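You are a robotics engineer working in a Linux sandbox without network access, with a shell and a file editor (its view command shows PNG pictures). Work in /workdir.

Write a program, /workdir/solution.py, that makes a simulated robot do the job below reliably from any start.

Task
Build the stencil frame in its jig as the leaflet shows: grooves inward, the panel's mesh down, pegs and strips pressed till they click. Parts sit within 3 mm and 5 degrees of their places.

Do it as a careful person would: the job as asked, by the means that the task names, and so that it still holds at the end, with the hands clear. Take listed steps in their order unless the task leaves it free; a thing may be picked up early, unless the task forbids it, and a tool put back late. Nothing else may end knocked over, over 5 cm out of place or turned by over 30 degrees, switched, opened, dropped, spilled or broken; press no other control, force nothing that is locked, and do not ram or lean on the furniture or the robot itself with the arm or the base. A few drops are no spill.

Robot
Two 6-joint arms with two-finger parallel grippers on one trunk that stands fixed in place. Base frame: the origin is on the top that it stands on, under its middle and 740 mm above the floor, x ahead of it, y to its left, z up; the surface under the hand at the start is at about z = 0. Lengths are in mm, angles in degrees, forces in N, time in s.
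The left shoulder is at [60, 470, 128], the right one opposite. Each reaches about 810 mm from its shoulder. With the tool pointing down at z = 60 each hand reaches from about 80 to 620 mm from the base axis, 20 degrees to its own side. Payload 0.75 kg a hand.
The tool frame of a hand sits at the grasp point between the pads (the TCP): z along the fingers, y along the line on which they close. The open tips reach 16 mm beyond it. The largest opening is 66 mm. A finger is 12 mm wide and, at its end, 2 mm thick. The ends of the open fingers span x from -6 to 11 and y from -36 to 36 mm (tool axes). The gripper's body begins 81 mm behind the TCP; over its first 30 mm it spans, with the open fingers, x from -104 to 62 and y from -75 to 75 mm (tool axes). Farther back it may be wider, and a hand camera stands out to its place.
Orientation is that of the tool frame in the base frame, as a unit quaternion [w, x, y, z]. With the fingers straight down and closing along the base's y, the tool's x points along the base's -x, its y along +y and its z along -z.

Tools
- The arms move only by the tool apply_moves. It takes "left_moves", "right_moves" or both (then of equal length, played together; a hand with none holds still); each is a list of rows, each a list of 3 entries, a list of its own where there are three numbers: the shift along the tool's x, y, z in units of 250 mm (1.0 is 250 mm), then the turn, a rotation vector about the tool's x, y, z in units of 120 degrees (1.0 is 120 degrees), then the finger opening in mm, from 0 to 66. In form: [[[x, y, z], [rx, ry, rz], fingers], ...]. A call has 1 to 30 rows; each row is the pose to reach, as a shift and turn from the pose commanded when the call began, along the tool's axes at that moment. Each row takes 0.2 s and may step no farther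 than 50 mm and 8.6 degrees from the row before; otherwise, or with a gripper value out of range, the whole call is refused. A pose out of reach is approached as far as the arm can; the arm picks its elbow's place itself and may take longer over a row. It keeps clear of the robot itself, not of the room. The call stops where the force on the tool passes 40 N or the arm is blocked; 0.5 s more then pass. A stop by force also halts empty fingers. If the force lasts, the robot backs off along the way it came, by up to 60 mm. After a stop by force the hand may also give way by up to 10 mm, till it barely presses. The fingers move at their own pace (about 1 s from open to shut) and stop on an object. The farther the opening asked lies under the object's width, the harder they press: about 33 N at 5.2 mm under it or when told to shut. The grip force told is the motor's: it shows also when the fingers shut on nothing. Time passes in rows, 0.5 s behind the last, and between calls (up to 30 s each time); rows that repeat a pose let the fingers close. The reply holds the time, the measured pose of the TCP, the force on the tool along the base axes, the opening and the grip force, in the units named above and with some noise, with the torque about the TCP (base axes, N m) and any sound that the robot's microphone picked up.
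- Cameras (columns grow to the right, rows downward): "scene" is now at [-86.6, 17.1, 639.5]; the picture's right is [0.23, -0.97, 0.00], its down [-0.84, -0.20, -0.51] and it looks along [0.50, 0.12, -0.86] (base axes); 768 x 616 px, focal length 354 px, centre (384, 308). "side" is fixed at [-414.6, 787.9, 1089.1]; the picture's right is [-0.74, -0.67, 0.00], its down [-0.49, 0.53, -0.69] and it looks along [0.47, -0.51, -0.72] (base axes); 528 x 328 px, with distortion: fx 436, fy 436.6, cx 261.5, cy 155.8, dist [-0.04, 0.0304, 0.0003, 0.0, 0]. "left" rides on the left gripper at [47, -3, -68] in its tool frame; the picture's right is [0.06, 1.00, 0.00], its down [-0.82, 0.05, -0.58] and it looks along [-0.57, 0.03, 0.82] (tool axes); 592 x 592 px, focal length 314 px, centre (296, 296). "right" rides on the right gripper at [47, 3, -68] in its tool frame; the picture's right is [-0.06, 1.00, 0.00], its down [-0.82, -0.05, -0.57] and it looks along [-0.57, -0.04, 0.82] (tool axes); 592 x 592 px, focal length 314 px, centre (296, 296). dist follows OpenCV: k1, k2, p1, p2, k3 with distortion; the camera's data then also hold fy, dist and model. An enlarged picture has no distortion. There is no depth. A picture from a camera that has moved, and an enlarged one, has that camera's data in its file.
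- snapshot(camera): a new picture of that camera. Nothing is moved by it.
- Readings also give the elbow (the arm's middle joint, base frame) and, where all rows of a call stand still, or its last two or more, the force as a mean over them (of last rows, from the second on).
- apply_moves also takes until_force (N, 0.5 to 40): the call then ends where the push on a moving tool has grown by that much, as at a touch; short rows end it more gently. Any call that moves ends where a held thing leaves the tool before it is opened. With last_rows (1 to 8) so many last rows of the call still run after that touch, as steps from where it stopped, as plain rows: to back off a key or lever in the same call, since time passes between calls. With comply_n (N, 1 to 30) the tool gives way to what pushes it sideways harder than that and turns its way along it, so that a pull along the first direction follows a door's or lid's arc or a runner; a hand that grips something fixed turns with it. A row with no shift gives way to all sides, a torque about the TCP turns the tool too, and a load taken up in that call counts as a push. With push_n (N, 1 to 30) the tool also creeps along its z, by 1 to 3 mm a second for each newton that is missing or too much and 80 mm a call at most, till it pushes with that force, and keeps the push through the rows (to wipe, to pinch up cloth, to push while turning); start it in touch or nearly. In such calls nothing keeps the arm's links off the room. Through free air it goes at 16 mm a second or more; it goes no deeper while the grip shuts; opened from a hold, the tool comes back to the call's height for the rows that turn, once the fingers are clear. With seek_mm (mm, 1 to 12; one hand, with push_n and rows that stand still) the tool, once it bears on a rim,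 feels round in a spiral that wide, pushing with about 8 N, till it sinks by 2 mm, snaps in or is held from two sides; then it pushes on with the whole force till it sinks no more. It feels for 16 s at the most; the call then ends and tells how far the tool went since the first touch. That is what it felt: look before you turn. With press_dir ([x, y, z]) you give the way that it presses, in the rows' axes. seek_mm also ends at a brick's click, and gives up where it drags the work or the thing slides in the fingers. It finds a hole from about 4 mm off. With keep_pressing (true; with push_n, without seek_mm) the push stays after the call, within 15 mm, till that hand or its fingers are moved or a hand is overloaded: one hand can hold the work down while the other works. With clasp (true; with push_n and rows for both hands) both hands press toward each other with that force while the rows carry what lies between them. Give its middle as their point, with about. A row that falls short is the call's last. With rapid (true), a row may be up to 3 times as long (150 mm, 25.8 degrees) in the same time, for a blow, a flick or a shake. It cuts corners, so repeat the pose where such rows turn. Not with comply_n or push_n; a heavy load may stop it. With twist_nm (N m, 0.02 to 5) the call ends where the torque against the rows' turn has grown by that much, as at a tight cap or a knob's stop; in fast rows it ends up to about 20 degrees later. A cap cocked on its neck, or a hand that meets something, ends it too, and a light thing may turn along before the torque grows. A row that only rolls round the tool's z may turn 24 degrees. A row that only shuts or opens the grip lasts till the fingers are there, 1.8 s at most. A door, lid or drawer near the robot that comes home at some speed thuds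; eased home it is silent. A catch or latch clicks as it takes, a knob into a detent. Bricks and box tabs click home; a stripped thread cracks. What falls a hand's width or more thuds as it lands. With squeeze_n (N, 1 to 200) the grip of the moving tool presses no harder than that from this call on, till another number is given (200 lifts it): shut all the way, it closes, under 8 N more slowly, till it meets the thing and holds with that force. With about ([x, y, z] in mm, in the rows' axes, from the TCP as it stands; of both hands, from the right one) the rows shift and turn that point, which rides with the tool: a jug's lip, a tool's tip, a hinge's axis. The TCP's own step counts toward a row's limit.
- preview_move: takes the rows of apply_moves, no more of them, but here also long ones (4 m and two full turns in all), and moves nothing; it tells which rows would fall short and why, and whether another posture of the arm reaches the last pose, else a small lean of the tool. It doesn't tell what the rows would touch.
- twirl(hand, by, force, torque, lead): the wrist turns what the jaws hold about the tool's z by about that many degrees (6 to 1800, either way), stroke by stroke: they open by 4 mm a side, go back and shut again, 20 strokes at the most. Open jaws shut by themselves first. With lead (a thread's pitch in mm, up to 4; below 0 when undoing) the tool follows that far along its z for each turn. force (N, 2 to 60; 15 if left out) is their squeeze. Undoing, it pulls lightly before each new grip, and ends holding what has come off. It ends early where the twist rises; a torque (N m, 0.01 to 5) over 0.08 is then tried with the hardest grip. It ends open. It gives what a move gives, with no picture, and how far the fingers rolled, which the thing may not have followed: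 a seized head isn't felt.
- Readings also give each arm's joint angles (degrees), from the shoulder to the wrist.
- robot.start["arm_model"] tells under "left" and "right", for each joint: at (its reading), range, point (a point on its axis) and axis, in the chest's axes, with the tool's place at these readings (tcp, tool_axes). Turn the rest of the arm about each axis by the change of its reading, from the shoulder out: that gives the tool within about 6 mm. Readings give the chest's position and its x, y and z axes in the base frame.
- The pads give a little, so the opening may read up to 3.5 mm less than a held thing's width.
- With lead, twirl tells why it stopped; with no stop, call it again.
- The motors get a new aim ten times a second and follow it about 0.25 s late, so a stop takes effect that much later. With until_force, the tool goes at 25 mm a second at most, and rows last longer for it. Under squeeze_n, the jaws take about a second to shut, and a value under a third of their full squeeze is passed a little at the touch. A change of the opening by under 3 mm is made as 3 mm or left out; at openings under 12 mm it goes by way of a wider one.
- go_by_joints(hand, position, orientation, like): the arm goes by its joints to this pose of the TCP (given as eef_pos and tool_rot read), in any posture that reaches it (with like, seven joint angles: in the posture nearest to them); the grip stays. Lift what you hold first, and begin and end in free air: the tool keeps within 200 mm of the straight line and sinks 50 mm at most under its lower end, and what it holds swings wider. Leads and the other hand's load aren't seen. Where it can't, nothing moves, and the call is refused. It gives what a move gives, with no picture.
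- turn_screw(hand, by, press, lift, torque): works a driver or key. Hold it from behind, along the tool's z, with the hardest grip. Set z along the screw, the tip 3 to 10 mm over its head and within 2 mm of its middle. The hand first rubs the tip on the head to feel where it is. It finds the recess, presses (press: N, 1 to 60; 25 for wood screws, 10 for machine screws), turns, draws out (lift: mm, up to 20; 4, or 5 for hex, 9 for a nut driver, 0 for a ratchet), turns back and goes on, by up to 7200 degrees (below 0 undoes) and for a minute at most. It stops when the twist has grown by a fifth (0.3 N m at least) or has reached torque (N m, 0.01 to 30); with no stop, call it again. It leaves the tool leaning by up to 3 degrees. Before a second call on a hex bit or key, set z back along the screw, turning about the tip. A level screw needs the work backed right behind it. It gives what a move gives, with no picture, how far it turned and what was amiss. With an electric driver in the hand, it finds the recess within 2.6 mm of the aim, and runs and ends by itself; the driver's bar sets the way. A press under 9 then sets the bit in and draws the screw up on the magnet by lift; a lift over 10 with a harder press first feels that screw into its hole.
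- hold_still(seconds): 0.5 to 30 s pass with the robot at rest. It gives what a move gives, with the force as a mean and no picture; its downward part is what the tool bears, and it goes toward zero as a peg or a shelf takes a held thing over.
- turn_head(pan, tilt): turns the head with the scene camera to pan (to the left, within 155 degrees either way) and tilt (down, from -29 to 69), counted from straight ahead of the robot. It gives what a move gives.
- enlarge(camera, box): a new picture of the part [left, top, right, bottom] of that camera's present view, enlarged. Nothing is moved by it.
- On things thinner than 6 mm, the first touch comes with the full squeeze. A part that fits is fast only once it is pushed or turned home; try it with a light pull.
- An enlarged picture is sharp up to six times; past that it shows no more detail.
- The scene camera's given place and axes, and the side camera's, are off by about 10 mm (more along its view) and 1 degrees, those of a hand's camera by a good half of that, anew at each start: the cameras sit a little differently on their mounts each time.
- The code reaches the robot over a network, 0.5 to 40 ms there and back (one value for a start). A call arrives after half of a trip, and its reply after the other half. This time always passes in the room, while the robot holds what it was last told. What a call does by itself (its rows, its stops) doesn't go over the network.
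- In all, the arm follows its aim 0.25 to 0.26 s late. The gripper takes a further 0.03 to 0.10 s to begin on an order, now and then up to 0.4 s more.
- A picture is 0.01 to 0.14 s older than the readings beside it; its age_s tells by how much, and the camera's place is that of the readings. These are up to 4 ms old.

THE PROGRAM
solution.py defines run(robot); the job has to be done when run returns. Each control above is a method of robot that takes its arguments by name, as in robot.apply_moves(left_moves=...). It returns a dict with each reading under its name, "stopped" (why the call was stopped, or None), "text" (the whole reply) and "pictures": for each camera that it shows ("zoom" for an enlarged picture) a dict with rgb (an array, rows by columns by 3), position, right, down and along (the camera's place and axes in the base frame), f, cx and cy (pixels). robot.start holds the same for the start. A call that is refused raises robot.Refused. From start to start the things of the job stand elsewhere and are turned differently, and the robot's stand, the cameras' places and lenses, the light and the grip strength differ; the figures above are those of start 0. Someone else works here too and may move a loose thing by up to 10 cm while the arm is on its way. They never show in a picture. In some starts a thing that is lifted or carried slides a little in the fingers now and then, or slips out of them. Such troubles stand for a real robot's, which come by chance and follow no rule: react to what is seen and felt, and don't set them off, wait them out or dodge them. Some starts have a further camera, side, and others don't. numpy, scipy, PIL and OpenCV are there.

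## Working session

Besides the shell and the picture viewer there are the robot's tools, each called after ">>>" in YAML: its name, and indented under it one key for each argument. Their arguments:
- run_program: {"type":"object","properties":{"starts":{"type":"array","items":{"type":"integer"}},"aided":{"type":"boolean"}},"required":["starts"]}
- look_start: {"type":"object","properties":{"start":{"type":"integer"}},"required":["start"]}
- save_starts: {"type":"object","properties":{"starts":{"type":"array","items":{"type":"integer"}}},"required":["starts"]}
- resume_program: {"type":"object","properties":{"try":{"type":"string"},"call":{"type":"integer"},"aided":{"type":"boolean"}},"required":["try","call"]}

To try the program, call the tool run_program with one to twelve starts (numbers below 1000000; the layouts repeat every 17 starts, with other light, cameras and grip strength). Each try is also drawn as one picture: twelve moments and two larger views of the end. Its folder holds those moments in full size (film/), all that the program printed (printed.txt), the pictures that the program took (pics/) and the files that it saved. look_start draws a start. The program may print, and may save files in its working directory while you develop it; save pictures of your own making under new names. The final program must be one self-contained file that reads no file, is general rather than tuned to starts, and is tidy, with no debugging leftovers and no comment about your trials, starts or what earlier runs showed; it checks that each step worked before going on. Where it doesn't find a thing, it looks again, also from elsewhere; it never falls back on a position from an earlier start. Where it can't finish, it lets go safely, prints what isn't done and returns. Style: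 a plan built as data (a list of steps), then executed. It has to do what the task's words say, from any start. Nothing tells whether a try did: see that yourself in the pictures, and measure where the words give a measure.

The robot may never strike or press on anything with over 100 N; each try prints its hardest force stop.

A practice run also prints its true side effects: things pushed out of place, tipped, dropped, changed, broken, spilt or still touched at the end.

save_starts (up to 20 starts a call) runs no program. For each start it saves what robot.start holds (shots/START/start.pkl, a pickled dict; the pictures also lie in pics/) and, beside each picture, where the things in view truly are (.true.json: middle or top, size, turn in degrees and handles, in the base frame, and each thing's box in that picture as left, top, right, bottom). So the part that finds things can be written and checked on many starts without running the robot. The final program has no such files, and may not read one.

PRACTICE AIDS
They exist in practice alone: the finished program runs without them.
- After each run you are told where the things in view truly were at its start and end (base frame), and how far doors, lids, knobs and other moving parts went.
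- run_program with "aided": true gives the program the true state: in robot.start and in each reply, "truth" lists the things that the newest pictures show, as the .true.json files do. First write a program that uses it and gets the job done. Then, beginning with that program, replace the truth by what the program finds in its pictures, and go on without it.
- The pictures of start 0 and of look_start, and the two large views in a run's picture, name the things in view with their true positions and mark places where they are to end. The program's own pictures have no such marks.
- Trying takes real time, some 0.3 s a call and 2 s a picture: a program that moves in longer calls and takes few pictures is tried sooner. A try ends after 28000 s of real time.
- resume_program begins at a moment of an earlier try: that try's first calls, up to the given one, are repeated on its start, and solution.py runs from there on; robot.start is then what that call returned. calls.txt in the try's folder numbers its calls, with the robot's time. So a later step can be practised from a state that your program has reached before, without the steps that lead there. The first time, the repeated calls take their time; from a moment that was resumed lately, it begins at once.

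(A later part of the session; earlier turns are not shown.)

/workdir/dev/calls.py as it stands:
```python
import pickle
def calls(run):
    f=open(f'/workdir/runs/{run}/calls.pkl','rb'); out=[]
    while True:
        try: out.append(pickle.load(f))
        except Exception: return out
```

```bash
cd /workdir && cat src/n_watch.py src/l_cell.py
```

```text
# ---------------------------------------------------------------- close looks with the hands' cameras

CAMERA_DOUBT = (0.6, 0.6, 0.6, 0.15, 0.15, 0.15)
IN_FINGERS = np.array([3, 0.5, 3, 3, 8, 1.5])       # how far a part may be from where it is thought to be held
ON_ITS_OWN = np.array([2, 2, 3, 4, 4, 3])           # the same for one that has been let go
BAR_DOUBT = (0.7, 0.7, 0.4)                         # and for a bar in the jig, since it was last seen
IN_THE_JIG = {'long bar': (0.6, 0.6, 1, 1, 1, 0.3), 'short bar': (1.2, 1.2, 1, 1, 1, 0.6)}
PEG_PLAY = 0.3
CLEARLY_SEEN = {'long bar': 0.65, 'short bar': 0.65, 'panel': 0.65, 'strip': 0.65, 'peg': 0.6}


def place_of(cell, kind, index, makers=None):
    """A place, moved along with the bars that make it."""
    at = PLACES[kind][index]
    bars = [p for p in cell.bars() if p.kind in (makers or MADE_BY[kind])]
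    if kind in SMALL:
        bars = [min(bars, key=lambda p: p.shape.distance(carry(inverse(p.pose), at[None, :3, 3]))[0])]
    steps = np.array([gap(at, bar.pose @ inverse(PLACES[bar.kind][bar.place]) @ at) for bar in bars] or [np.zeros(6)])
    step = steps.mean(0) * ON_THE_LEVEL
    if kind == 'short bar':
        step[5] = -math.degrees((steps[0, 0] - steps[1, 0]) / (bars[0].pose[1, 3] - bars[1].pose[1, 3]))
    return nudged(at, step)


class Look:
    """Pictures of one part by one or both hands, fitted together with the jig and the bars in it."""

    def __init__(self, cell, part, hands, zoom=1):
        self.part, self.hands = part, hands
        self.views = [hand.picture(zoom if i else 1) for i, hand in enumerate(hands)]
        for hand, view in zip(hands, self.views):
            view.hiding += [(shape, inverse(view.camera) @ at, 2.0) for shape, at in cell.other(hand).gripper()]
        by_jig = np.abs(hands[0].tool[:2, 3]).max() < 170 and hands[0].tool[2, 3] < 125
        self.marks = [CORNERS, JIG] if by_jig else []
        self.bars = cell.bars(part) if by_jig else []
        self.pegs = [PLACES['peg'][p.place][:3, 3] for p in cell.seated('peg') if p.home and by_jig]
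        self.others = [p.body for p in cell.lying(part) if p not in self.bars and norm(p.pose[:2, 3]) < 300]

    def arrange(self, x, guess, pivot, held):
        """The poses of the part, the cameras and the bars for some parameters."""
        count = 6 + 6 * len(self.views)
        cameras = [nudged(view.camera, step) for view, step in zip(self.views, x[6:count].reshape(-1, 6))]
        at = pivot @ nudged(ORIGIN, x[:6]) @ inverse(pivot) @ guess
        bars = [nudged(bar.pose, np.array([a, b, 0, 0, 0, c])) for bar, (a, b, c) in zip(self.bars, x[count:].reshape(-1, 3))]
        return cameras[0] @ inverse(self.views[0].camera) @ at if held else at, cameras, bars

    def play(self, poses):
        """How far the bars, at some poses, are from their places and from each other at the pegs, over what is likely."""
        places = [PLACES[bar.kind][bar.place] for bar in self.bars]
        misses = [gap(place, at) / IN_THE_JIG[bar.kind] for bar, place, at in zip(self.bars, places, poses)]
        for peg in self.pegs:
            holes = [carry(at @ inverse(place), peg) for place, at in zip(places, poses) if norm(place[:3, 3] - peg) < 130]
            misses += [(hole - holes[0]) / PEG_PLAY for hole in holes[1:]]
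        return np.concatenate([[0], *misses])

    def fit(self, guess, pivot, doubt, reach, held):
        """The share of the part's edges that are found near a guess, whether the jig is amiss, and the poses."""
        def layout(x):
            at, cameras, bars = self.arrange(x, guess, pivot, held)
            things = [(self.part.shape, at)] + [(b.shape, p) for b, p in zip(self.bars, bars)] + [(s, ORIGIN) for s in self.marks]
            entries = []
            for view, eye in zip(self.views, inverse(np.array(cameras))):
                seen = [(shape, eye @ p, 0.5) for shape, p in things + self.others]
                entries += [(view, *seen[i][:2], seen[:i] + seen[i + 1:] + view.hiding, 0 < i <= len(bars)) for i in range(len(things))]
            return entries

        stride, first_bar = 1 + len(self.bars + self.marks), 6 + 6 * len(self.views)
        x, _, traces = solve(layout, np.r_[doubt, CAMERA_DOUBT * len(self.views), BAR_DOUBT * len(self.bars)], reach,
                             prior=lambda x: self.play(self.arrange(x, guess, pivot, held)[2]))
        for i, step in enumerate(x[first_bar:].reshape(-1, 3), 1):
            if any(t.count for t in traces[i::stride]) and support(traces[i::stride]) < 0.55:       # caught on edges not its own
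                step[:] = 0
        own = traces[::stride]
        rest = [t for t in traces if t not in own]
        say('    fit', x[:6], [(t.count, round(support([t]), 2)) for t in own], 'cam', np.abs(x[6:9]).max(), 'rest', sum(t.count for t in rest), support(rest), show(traces))
        amiss = sum(t.count for t in rest) > 100 and support(rest) < 0.25
        return (support(own) * min(1, sum(t.count for t in own) / 30), amiss, *self.arrange(x, guess, pivot, held))

    def best(self, guesses, pivot, doubt, held):
        """Tries guesses till one fits well, and keeps what the best of them tells. Gives its score."""
        fits = []
        for guess, reach in guesses:
            fits.append(self.fit(guess, pivot, doubt, reach, held))
            if fits[-1][0] > CLEARLY_SEEN[self.part.kind]:
                break
        score, self.jig_amiss, at, cameras, bars = max(fits, key=lambda fit: fit[0])
        self.frames = {hand: view.camera @ inverse(camera) for hand, view, camera in zip(self.hands, self.views, cameras)}
        if score > SURE[self.part.kind] * 0.8:
            self.part.pose = at
            for bar, found in zip(self.bars, () if self.jig_amiss else bars):
                bar.pose = found
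        return score

    def check_jig(self):
        if self.jig_amiss:
            raise Trouble('the jig is not where it was')


def watch_held(cell, hand, helper=None, grips=(), zoom=1):
    """Measures how a part lies in the fingers. Gives, for each hand, the move from true poses to those to send it to."""
    part = hand.held
    look = Look(cell, part, [hand] + [helper] * bool(helper), zoom)
    pivot = hand.tool @ pose(at=PINCH)
    guesses = [(hand.tool @ inverse(grip), 2.5) for grip in (hand.grip, *grips)]
    guesses += [(guesses[0][0] @ pose(rot_x(180), 9 * UP), 2.5)] * (part.kind == 'strip' and helper is not None)      # the other way up
    guesses += [(pivot @ pose(rot_y(angle)) @ inverse(pivot) @ guesses[0][0], 6) for angle in (0, 14, -14, 30, -30)]
    if look.best(guesses, pivot, IN_FINGERS, True) <= SURE[part.kind] * 0.8:
        raise Trouble(f'the {part.kind} is not in the fingers as it should be')
    hand.grip = inverse(look.frames[hand] @ part.pose) @ hand.tool
    look.check_jig()
    return look.frames


def watch_seated(cell, part, hands):
    """Measures where a part has come to lie in the frame."""
    guesses = [(part.pose, 2.5), (part.pose, 6), (shifted(part.pose, 6 * UP), 8)]
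    look = Look(cell, part, hands)
    if look.best(guesses, part.pose, ON_ITS_OWN, False) <= SURE[part.kind] * 0.8:
        raise Trouble(f'the {part.kind} is not to be seen in its place')
    look.check_jig()


def gauge_frame(cell, view):
    """Measures how the pegged frame, and the panel in it, lie in the jig."""
    def bodies(x):
        frame, panel = (pose(rot_z(yaw), (a, b, 0)) for a, b, yaw in x[:6].reshape(2, 3))
        return [(p.shape, (panel if p.kind == 'panel' else frame) @ PLACES[p.kind][p.place]) for p in cell.seated()] + STATION[:2]

    def layout(x):
        eye = inverse(nudged(view.camera, x[6:]))
        seen = [(shape, eye @ at, 0.5) for shape, at in bodies(x)]
        return [(view, shape, at, seen[:i] + seen[i + 1:], shape.colour == 'wood')
                for i, (shape, at, _) in enumerate(seen) if shape is not SHAPES['peg']]

    for part, (_, at) in zip(cell.seated(), bodies(solve(layout, (1.5, 1.5, 0.5, 2, 2, 0.7, *CAMERA_DOUBT), 3)[0])):
        part.pose = at


def made_out(cell, part, view):
    """A loose part as a close view shows it. From above a strip looks the same either way up; the head's view tells."""
    bodies, ground = cell.bodies(part), cell.ground(part)
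    seen = rated(part.kind, part.pose, [view], bodies, 4, ground)
    if part.kind in SMALL or part.kind in BARS and seen.score < 0.75:
        seen = best_of(part.kind, [seen.pose] + other_lies(part, view, bodies), [view], bodies, ground, cell.overview)
    return or_freely(seen, part.pose, [view], bodies, 4, ground)


def watch_lying(cell, hand, part):
    """Measures from close by where a loose part lies. Tells whether it could be made out."""
    view = hand.picture()
    cell.sight(hand, [view], 2.5)
    seen = made_out(cell, part, view)
    say('    lying', part.kind, gap(part.pose, seen.pose), seen.score, show(fit_pose(part.shape, seen.pose, [view], cell.bodies(part), .3, [.01] * 6)[1]))
    if not cell.bears_out(seen, part):
        return False
    part.pose = min(seen.pose @ alike(part.kind), key=lambda at: norm(gap(at, part.pose)[3:]))
    return True


def viewpoints(cell, helper, hand, point):
    """Postures, the best first, from which one hand's camera sees a point under the other hand from the side."""
    rng, count = cell.rng, 6000
    cameras = np.tile(ORIGIN, (count, 1, 1))
    cameras[:, :3, :3] = (rotations(2, rng.uniform(0, 360, count)) @ rotations(1, rng.uniform(108, 155, count))
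                          @ rotations(2, rng.uniform(0, 360, count)))
    sight, reach, tool, room = cameras[:, :3, 2], rng.uniform(150, 450, count), hand.tool, cell.room()
    cameras[:, :3, 3] = point - sight * reach[:, None]
    postures = helper.arm.joints(cameras @ inverse(helper.arm.mount))
    own = unit(point - (tool @ hand.arm.mount)[:3, 3])
    costs = reach / 90 + 4 * (sight @ own) ** 2 - 1.5 * sight[:, 2] + np.where(joint_room(postures) > 8, 0, np.inf)
    ranking = np.argsort(costs + np.abs(postures - helper.q).max(1) / 150)[:np.isfinite(costs).sum()]
    shapes = [shape for shape, _ in hand.gripper()]
    bodies = cell.beside(helper) + [(shape, tool @ back(way)) for shape in shapes for way in (-10, STAND_BACK)]
    marks = carry(inverse(tool), point + np.array([(x, y, z) for x in (-4, 4) for y in (-4, 4) for z in (-5, 6)]))

    def in_sight(i):
        return hand.held.kind not in SMALL or not any(shape.hides(marks, carry(inverse(tool), cameras[i, :3, 3]), 1).any() for shape in shapes)

    for first in range(0, len(ranking), 100):
        order = ranking[first:first + 100]
        order = order[(room.for_travel(helper, postures[order], bodies).min(0) > 28) & (arms_apart(helper, postures[order], hand, hand.q) > 140)]
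        yield from postures[list(itertools.islice(filter(in_sight, order), 1))]


def stand_by(cell, hand, point):
    """Brings the other hand to where it can watch a point under a hand. Gives the hands that can see it."""
    helper = cell.other(hand)
    helper.asked = WIDE
    for posture in itertools.islice(viewpoints(cell, helper, hand, point), 3):
        with contextlib.suppress(Trouble):
            cell.travel(helper, posture, 3)
            say('    helper', norm(point - (helper.tool @ helper.arm.mount)[:3, 3]))
            return [hand, helper]
    say('    NO HELPER')
    if np.abs(helper.q - cell.parked(helper)).max() > 4:
        cell.travel(helper, cell.parked(helper))
    return [hand]
# ---------------------------------------------------------------- the robot and what it knows

IN_ITS_PLACE = {False: (3, 3, 0.2, 0.2, 0.2, 2), True: (1, 1, 4, 2, 2, 1)}      # how far off a large and a small part may be
ON_THE_LEVEL = (1, 1, 0, 0, 0, 1)       # the shifts and turns that keep a part lying flat


class Cell:
    """Both hands, the head camera and all that is known about the table."""

    def __init__(self, robot):
        self.robot = robot
        self.hands = [Hand(robot, name) for name in ('left', 'right')]
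        self.parts = []
        self.phantoms = []          # parts that were not found again from close by
        self.mishaps = []           # where things went wrong
        self.base = None            # the poses of the robot's base and of its head camera in the jig's frame
        self.head = None
        self.overview = None        # the head's latest view of the table
        self.calibrated = []
        self.jammed = False         # whether the last part would not go in
        self.inspected = False
        self.centrings = 0          # how often the finished frame has been shifted in the jig
        self.rng = np.random.default_rng(1)

    def other(self, hand):
        return self.hands[hand is self.hands[0]]

    def nearer_hand(self, point):
        return min(self.hands, key=lambda hand: norm(hand.arm.foot[:3, 3] - point))

    # -- what is where

    def lying(self, but=None):
        return [p for p in self.parts if p is not but and all(p is not h.held for h in self.hands)]

    def loose(self, kind=None):
        return [p for p in self.lying() if p.place is None and kind in (None, p.kind)]

    def seated(self, kind=None):
        return [p for p in self.parts if p.place is not None and kind in (None, p.kind)]

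    def bars(self, but=None):
        return [p for p in self.seated() if p is not but and p.kind in BARS]

    def fast(self, part):
        """Whether a part has clicked, or is held by one that has."""
        return part.place is not None and any(p.home and (p is part or part.kind not in SMALL and part.touches(p, 3)) for p in self.parts)

    def stray_bar(self, tolerance):
        """The bar that is farthest from its place, if that is too far and no peg holds it."""
        offsets = {p: off_place(p.shape, p.pose, PLACES[p.kind][p.place])[0] for p in self.bars() if not self.fast(p)}
        say('    bars', [round(float(x), 1) for x in offsets.values()])
        return max((p for p in offsets if offsets[p] > tolerance), key=offsets.get, default=None)

    def worst_offset(self):
        """The longest of the ways from the places to the middles of their parts, on the level."""
        return max([np.zeros(3)] + [(p.pose - PLACES[p.kind][p.place])[:3, 3] * (1, 1, 0) for p in self.seated()], key=norm)

    def unseat(self, part):
        """Counts a part as loose again, and with it those that rest on it."""
        for above in self.seated():
            if ORDER.index(above.kind) > ORDER.index(part.kind) and above.touches(part, 3) and not self.fast(above):
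                self.unseat(above)
        part.place = None

    def doubt(self, part):
        """Forgets a part that may have been seen in error."""
        self.parts.remove(part)
        self.phantoms.append(part)

    def credible(self, part):
        """Whether a part is well seen, no dark patch of the robot's feet, and not where two were seen in error."""
        on_a_foot = part.kind == 'peg' and around(part.pose[:3, 3] * (1, 1, 0), [(PEDESTALS, self.base)], 4)
        return part.score > SURE[part.kind] and not on_a_foot and sum(p.kind == part.kind and part.overlaps(p) for p in self.phantoms) < 2
< truncated lines 272-307 >
...1]
        hand.follow(path[np.cumprod(beside >= min(beside[0], 0)) > 0], rest)

    def travel(self, hand, goal, rest=0):
        """Takes a hand to a posture, clear of the table, the other hand and its load; higher if it meets something."""
        if joint_room(goal) < -3:
            raise Trouble(f'the {hand.name} arm cannot reach there')
        detours = [hand.nominal.joints(pose(rot_z(-50 * hand.side) @ DOWN, (280, 230 * hand.side, 280))), self.parked(hand)]
        for least_lift in (0, 35, 70):
            hand.make_sure()
            rows = route(hand, goal, self.room(), self.beside(hand), detours, least_lift)
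            if rows is None:
                way_out = into_the_open(hand, self.room(), self.beside(hand), self.rng)
                say('    OPEN', hand.name, len(way_out))
                if not way_out or not hand.follow(way_out):
                    break
                rows = route(hand, goal, self.room(), self.beside(hand), detours, least_lift)
            if rows is None:
                break
            if hand.follow(rows, rest) and np.abs(hand.q - goal).max() < 4:
                return hand.make_sure()
            hand.sure = False
        raise Trouble(f'the {hand.name} arm found no clear way')

    def park(self, hand):
        """Takes a hand out of the way; the other one first, if that bars it."""
        try:
            if np.abs(hand.q - self.parked(hand)).max() > 4:
                self.travel(hand, self.parked(hand))
        except Trouble:
            for each in (self.other(hand), hand):
                self.travel(each, self.parked(each))

    def outlooks(self, hand, marks, nearest, farthest, upward=0.0):
        """Postures, well over the table, whose camera has one of some marks in the middle of its view or so far up in it."""
        room, reach = self.room(), self.rng.uniform(nearest, farthest, 1500)
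        tools = np.array([pose(turn(np.r_[self.rng.normal(0, 24, 2), 0]) @ rot_z(self.rng.uniform(0, 360)) @ DOWN) for _ in reach])
        cameras = tools @ hand.arm.mount
        sight = cameras[:, :3, :3] @ unit((0, -upward, 1))
        tools = shifted(tools, self.rng.choice(marks, len(reach)) - cameras[:, :3, 3] - sight * reach[:, None])
        postures = hand.arm.joints(tools)
        good = np.flatnonzero((joint_room(postures) > 8) & (sight[:, 2] < -0.6))
        good = good[(room.for_fingers(tools[good], WIDE, 45) > 55) & (room.for_arm(hand.arm, postures[good], WIDE).min(0) > 65)
                    & (room.wider(45).clearance(carry(tools[good], PALM_SKIN)) > 40)]
        return postures[good], reach[good], -sight[good, 2]

    # -- looking over the table

    def head_picture(self):
        """An enlarged picture of the part of the head camera's view that shows the table."""
        low, high = np.clip([self.table_pixels.min(0), self.table_pixels.max(0)], 0, self.head_size)
        counts = np.ceil((high - low) / self.head_size * 3.6).astype(int)
        tile = np.ceil(self.head_size * ((high - low + 4 * counts) / counts / self.head_size).max())
        xs, ys = (np.linspace(a, b - side, n).clip(0, size - side) for a, b, side, n, size in zip(low, high, tile, counts, self.head_size))
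        boxes = [np.r_[x, y, (x, y) + tile].astype(int).tolist() for y in ys for x in xs]
        return stitched([self.robot.enlarge(camera='scene', box=box)['pictures']['zoom'] for box in boxes])

    def head_view(self):
        for hand in self.hands:
            self.park(hand)
        view = View(self.head_picture(), self.head, tint=self.head_tint)
        self.follow_jig(view)
        return view

    def stand(self, base, board, table):
        """Takes note of where the robot, the board and the table's backdrop stand in the jig's frame."""
        self.station = STATION[:2] + [(RACKS, board), (BOARD, board)]
        self.scenery = self.station[:3] + [(BACKDROP, table), (PEDESTALS, base)]
        self.fixed = Terrain().plus(self.station)
        for hand in self.hands:
            hand.arm = Arm(hand.side, base, hand.arm.errors)
        self.base, self.board, self.table = base, board, table

    def follow_jig(self, view):
        """The jig can slide on the board, and the board on the table; in the jig's frame, all else then moves."""
        jig, board, parts = self.station[:2], self.station[2:], [p.body for p in self.lying()]
        move, board_move = inverse(slid(view, jig, board + parts)), slid(view, board, jig + parts)
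        for part in self.loose():
            if not JIG.covers(part.pose[:3, 3]):
                on_board = BOARD.covers(carry(inverse(self.board), part.pose[:3, 3]))
                part.pose = move @ (board_move if on_board else ORIGIN) @ part.pose
        view.camera = self.head = move @ self.head
        self.stand(move @ self.base, move @ board_move @ self.board, move @ self.table)
        for hand in self.calibrated:
            hand.sightings = [(q, move @ camera, covariance) for q, camera, covariance in hand.sightings]
            hand.arm = calibrated(hand.arm, hand.sightings)

    def find_jig(self):
        """Takes the arms out of the view, and finds the jig and the parts."""
        for hand in self.hands:
            hand.anchor(self.parked(hand))
        for pan, tilt in ((0, 52), (0, 44), (20, 52), (-20, 52)):
            self.robot.turn_head(pan=pan, tilt=tilt)
            whole = View(self.robot.snapshot(camera='scene')['pictures']['scene'])
            self.head_size = whole.size
            self.table_pixels = whole.pixels([(x, y, 20) for x, y in ((40, 430), (200, 660), (750, 660)) for y in (y, -y)])
            picture = self.head_picture()
            station = find_station(picture)
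            if station:
                break
        else:
            raise Trouble('the jig is not to be seen')
        base, camera = station
        self.head_tint = colour_cast([View(picture, camera)])
        self.head = fit_camera(View(picture, camera, tint=self.head_tint), STATION, [], 1.5)[0]
        self.stand(base, ORIGIN, ORIGIN)
        self.survey(View(picture, self.head, tint=self.head_tint))

    def seen_again(self, part, view):
        """The pose at which a view shows a part, if that is about where it is thought to be."""
        bodies = self.bodies(part)
        if part.place is None:
            ground = self.ground(part)
            again = or_freely(rated(part.kind, part.pose, [view], bodies, 2, ground), part.pose, [view], bodies, 2, ground)
        else:
            again = rated(part.kind, part.pose, [view], bodies, 2, sigma=IN_ITS_PLACE[part.kind in SMALL])
        say('    there', part.kind, part.place, again.score, gap(part.pose, again.pose))
        return again.pose if again.score > 0.8 * SURE[part.kind] and norm(gap(again.pose, part.pose)[:3]) < 5.5 else None

    def open_places(self, kind):
        """The places for a kind of part that are empty and ready for it."""
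        ready = all(len(self.seated(k)) == KIT[k] for k in MADE_BY[kind])
        return [i for i in range(KIT[kind]) if ready and all(p.place != i for p in self.seated(kind))]

    def take_in(self, part):
        """Adds a part that has been found; as seated, if it lies in a place."""
        for index, turned in itertools.product(self.open_places(part.kind), alike(part.kind)):
            place = PLACES[part.kind][index] @ turned
            aside, height = off_place(part.shape, part.pose, place)
            if part.pose[2, 2] > 0.996 and (aside < 4.5 and height < 10 if part.kind in SMALL else aside < 2.5 and height < 3.5):
                part.place = index
                part.pose = nudged(place, gap(place, part.pose) * ((1, 1, 1, 0, 0, 0) if part.kind in SMALL else ON_THE_LEVEL))
                break
        self.parts.append(part)

    def seek(self, view, kinds):
        """Adds the parts of some kinds that a view shows in their places or elsewhere."""
        for kind, index in [(k, i) for k in kinds if k in SMALL for i in self.open_places(k)]:
            part = rated(kind, shifted(PLACES[kind][index], 3 * UP), [view], self.bodies(), 3, sigma=IN_ITS_PLACE[True])
            if part.score > 0.45 and sum(p.kind == kind for p in self.parts) < KIT[kind] and not any(map(part.overlaps, self.parts)):
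                self.take_in(part)
        for part in sorted(search(view, kinds, self.parts, self.ground(), self.scenery, self.credible), key=lambda p: ORDER.index(p.kind)):
            self.take_in(part)

    def survey(self, view):
        """Keeps the parts that a view of the whole table still shows, and seeks the others in it. A stray bar is to be laid anew."""
        self.overview = view
        unsure = self.loose() + [p for p in self.seated() if p.kind not in SMALL and not self.fast(p)]
        for part, at in [(p, self.seen_again(p, view)) for p in unsure]:
            if at is None:
                self.unseat(part)
                self.parts.remove(part)
            elif part.place is not None:
                part.pose = nudged(part.pose, gap(part.pose, at) * ON_THE_LEVEL)
        if bar := self.stray_bar(1.3 if self.jammed else 2.6):
            self.unseat(bar)
        self.jammed = False
        for kinds in (BARS + ('panel',), ('strip',), ('peg',)):
            self.seek(view, kinds)
        say('  survey', len(self.seated()), [(p.kind, p.pose[:3, 3].round().astype(int).tolist(), round(float(p.score), 2)) for p in self.loose()])

    def examine(self, hand, part):
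        """Looks at a doubtful part from three sides, and keeps it as they show it or forgets it. Tells whether it is there."""
        postures = self.outlooks(hand, [part.pose[:3, 3]], 165, 215, 0.3)[0]
        views, hand.asked = [], WIDE
        self.park(self.other(hand))
        for index in spread_out((hand.arm.tool(postures) @ hand.arm.mount)[:, :3, 3], 0, 3):
            self.travel(hand, postures[index], 3)
            views.append(hand.picture())
        self.sight(hand, views, 3)
        bodies, ground, fits = self.bodies(part), self.ground(part), [Part(part.kind, part.pose)]
        for i, view in enumerate(views, 1):
            ending_with_it = views[i:] + views[:i]
            seen = best_of(part.kind, [part.pose] + other_lies(part, view, bodies), ending_with_it, bodies, ground)
            fits.append(or_freely(seen, seen.pose, ending_with_it, bodies, 4, ground))
        seen = max(fits, key=lambda fit: fit.score)
        say('  examine', part.kind, part.pose[:3, 3], gap(part.pose, seen.pose), [round(float(f.score), 2) for f in fits], views and show(fit_pose(part.shape, seen.pose, views, bodies, .3, [.01] * 6)[1]))
        if self.bears_out(seen, part):
            part.pose = seen.pose
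        else:
            self.doubt(part)
        return part in self.parts

    def look_around(self, kind):
        """Seeks a part with the hands' cameras, from over every stretch of the table; first where something last went wrong."""
        spots = carry(self.base, [(x, y, 10) for x in (110, 270, 430, 590) for y in np.linspace(-550, 550, 7)])
        last, known = self.mishaps[-1] if self.mishaps else np.zeros(3), len(self.parts)
        for spot in spots[np.argsort(norm(spots - last, axis=1))]:
            hand = self.nearer_hand(spot)
            postures, _, steepness = self.outlooks(hand, [spot], 230, 290, 0.4)
            if len(postures):
                self.park(self.other(hand))
                hand.asked = WIDE
                self.travel(hand, postures[np.argmin(np.abs(postures - hand.q).max(1) / 400 - steepness)], 3)
                view = hand.picture()
                self.sight(hand, [view], 3)
                self.seek(view, [kind])
                say('  around', spot, len(self.loose(kind)))
                if any([part.place is not None or self.examine(hand, part) for part in self.parts[known:]]):
                    return
        raise Trouble(f'a {kind} is nowhere to be seen')

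    # -- calibration

    def calibration_postures(self, hand, count):
        """Postures, as unlike each other as can be, from which the camera sees the jig; the first from afar."""
        marks = np.array([(0, 0, 30), (-hand.side * 110, 70, 30), (-hand.side * 110, -70, 30), (hand.side * 90, 0, 30)])
        postures, reach, steepness = self.outlooks(hand, marks, 190, 340)
        chosen = list(postures[spread_out(postures / (20, 20, 30, 35, 25, 70), np.argmax(reach + 400 * steepness), count)])
        ordered = [chosen.pop(0)]
        while chosen:
            ordered.append(chosen.pop(np.abs(chosen - ordered[-1]).max(1).argmin()))
        return ordered

    def sight(self, hand, views, reach, afresh=False):
        """Adds what some views show of the station to the hand's calibration, and corrects the views by it."""
        others = [p.body for p in self.lying()]
        for view in views:
            fits = [fit_camera(view, self.station, others, reach)]
            if afresh and support(fits[0][2]) < 0.55:
                view.camera = aimed(view)
                for wider in (2 * reach, reach):
                    fits.append(fit_camera(view, self.station, others, wider))
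                    view.camera = fits[-1][0]
            camera, covariance, traces = max(fits, key=lambda fit: support(fit[2]))
            if support(traces) > 0.42 and sum(t.count for t in traces) > 40:
                hand.sightings.append((view.posture, camera, covariance))
        if hand.sightings:
            hand.arm = calibrated(hand.arm, hand.sightings)
        for view in views:
            view.camera = hand.arm.tool(view.posture) @ hand.arm.mount

    def calibrate(self, hand):
        """Measures how an arm and its camera are really built."""
        views, hand.sightings = [], []
        hand.gauge_mount()
        for q in self.calibration_postures(hand, 9):
            self.travel(hand, q)
            views.append(hand.picture())
        for reach in (8, 6, 4, 2):
            afresh, hand.sightings = len(hand.sightings) < 6, []
            self.sight(hand, views, 8 if afresh else reach, afresh)
            say('  calibrated', hand.name, len(hand.sightings))
        if len(hand.sightings) < 6:
            hand.arm = Arm(hand.side, self.base)
            raise Trouble(f'the {hand.name} camera cannot make out the jig')
        hand.tint = colour_cast(views)
        self.calibrated.append(hand)
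        if len(self.calibrated) == 2:
            self.stand_between_the_arms()
        self.park(hand)

    def stand_between_the_arms(self):
        """The two calibrated arms tell better than the head camera where the robot stands."""
        left, right = (hand.arm.foot[:3, 3] for hand in self.hands)
        facing = least_turn(Y, (left - right) * (1, 1, 0))
        self.stand(pose(facing, ((left + right) / 2 - facing @ (SHOULDER * X)) * (1, 1, 0)), self.board, self.table)
        for hand in self.hands:
            hand.arm = calibrated(hand.arm, hand.sightings)
```

View /workdir/runs/035_start170/film.png

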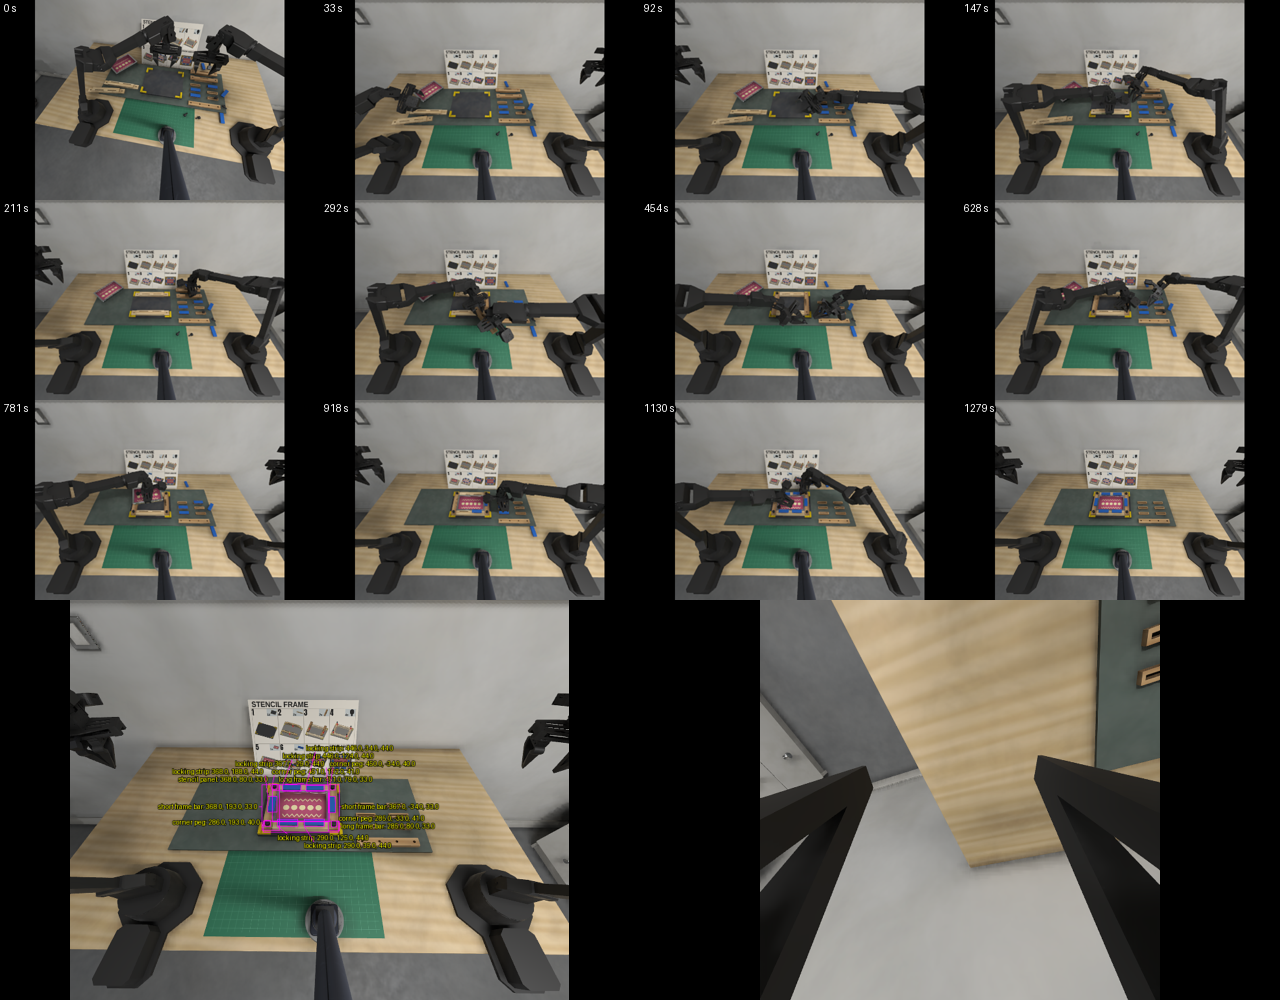

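```bash
cd /workdir && tail -40 runs/035_start170/calls.txt | cut -c1-150; cat dev/t_end.py; cat dev/replay.py
```

```text
724 1232.2 s apply_moves
725 1233.3 s apply_moves
726 1234.4 s apply_moves
727 1235.5 s apply_moves
728 1236.6 s apply_moves
729 1238.1 s apply_moves
730 1239.4 s apply_moves
731 1240.7 s apply_moves
732 1242.0 s apply_moves
733 1243.3 s apply_moves
734 1244.5 s apply_moves
735 1246.2 s apply_moves
736 1246.2 s snapshot
737 1246.2 s enlarge
738 1247.7 s apply_moves
739 1248.8 s apply_moves
740 1250.0 s apply_moves
741 1251.5 s apply_moves
742 1251.5 s snapshot
743 1251.5 s enlarge
744 1252.9 s apply_moves
745 1255.4 s apply_moves
746 1260.0 s apply_moves
747 1262.6 s apply_moves
748 1263.7 s apply_moves
749 1264.8 s apply_moves
750 1265.9 s apply_moves
751 1267.2 s apply_moves
752 1268.5 s apply_moves
753 1269.8 s apply_moves
754 1270.9 s apply_moves
755 1272.2 s apply_moves
756 1277.1 s apply_moves
757 1278.6 s apply_moves
758 1278.6 s enlarge
759 1278.6 s enlarge
760 1278.6 s enlarge
761 1278.6 s enlarge
762 1278.7 s enlarge
763 1278.7 s enlarge
"""Collects the last head view of aided runs with the truth."""
import sys; sys.path.insert(0,'/workdir/dev')
from replay import *
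import load
out={}
for d in sorted(sum([glob.glob(f'/workdir/runs/{p}*') for p in sys.argv[1:]],[])):
    run=d.split('/')[-1]
    if 'look the frame over' not in open(d+'/out.txt').read(): continue
    G,F=replay(run,13); cell=F['run']['cell']
    C=calls(run); k=0
    while C[-1-k][0]=='enlarge': k+=1
    files=sorted(glob.glob(d+'/pics/*.png'),key=lambda f:int(os.path.basename(f).split('_')[0]))[-k:]
    T={(t['name'],*t['centre']) for c in C[-k:] for t in c[2].get('truth') or []}
    out[run]=(files,cell.head,cell.head_tint,cell.base,T)
pickle.dump(out,open('/tmp/ends.pkl','wb'))
"""replay(run, n): runs the try's solution.py on the recorded replies till call n (or the end); gives its globals and frames."""
import sys,glob,os,json,pickle,cv2,numpy as np; sys.path.insert(0,'/workdir/dev')
from calls import calls
class Halt(BaseException): pass
def replay(run,n=10**9,verbose=False,patch=None):
    C=calls(run); files=[f for f in sorted(glob.glob(f'/workdir/runs/{run}/pics/*.png'),key=lambda f:int(os.path.basename(f).split('_')[0])) if int(os.path.basename(f).split('_')[0])>0]
    src=open(f'/workdir/runs/{run}/solution.py').read().replace('run = _wrap(run)','')
    G={'__name__':'sol'}; exec(compile(src,f'/workdir/runs/{run}/solution.py','exec'),G)
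    G['say']=(lambda *a:print(*[round(float(x),2) if isinstance(x,(float,np.floating)) else x for x in a])) if verbose else lambda *a:None
    G['show']=lambda *a:''; G['keep']=lambda *a:''
    if patch: patch(G)
    class R:
        Refused=RuntimeError; start=C[0][2]; i=0; n=0; k=0; clock=0
        def __getattr__(s,name):
            def call(**kw):
                if s.n>=n or s.i+1>=len(C): raise Halt
                s.i+=1; nm,kw0,rep=C[s.i]
                if nm!=name: print('DIVERGED at',s.i,nm,name); raise Halt
                if isinstance(rep,str): raise RuntimeError(rep)
                s.n+=1
                for cam,p in rep['pictures'].items():
                    while not files[s.k].endswith(f'_{cam}.png'): s.k+=1
                    p['rgb']=cv2.imread(files[s.k])[...,::-1].copy(); p['file']=files[s.k]; s.k+=1
                return rep
            return call
    F={}
    try: G['run'](R())
    except BaseException as e:
        if not isinstance(e,Halt): print('raised',repr(e))
        tb=e.__traceback__
        while tb: F[tb.tb_frame.f_code.co_name]=tb.tb_frame.f_locals; tb=tb.tb_next
    return G,F
```

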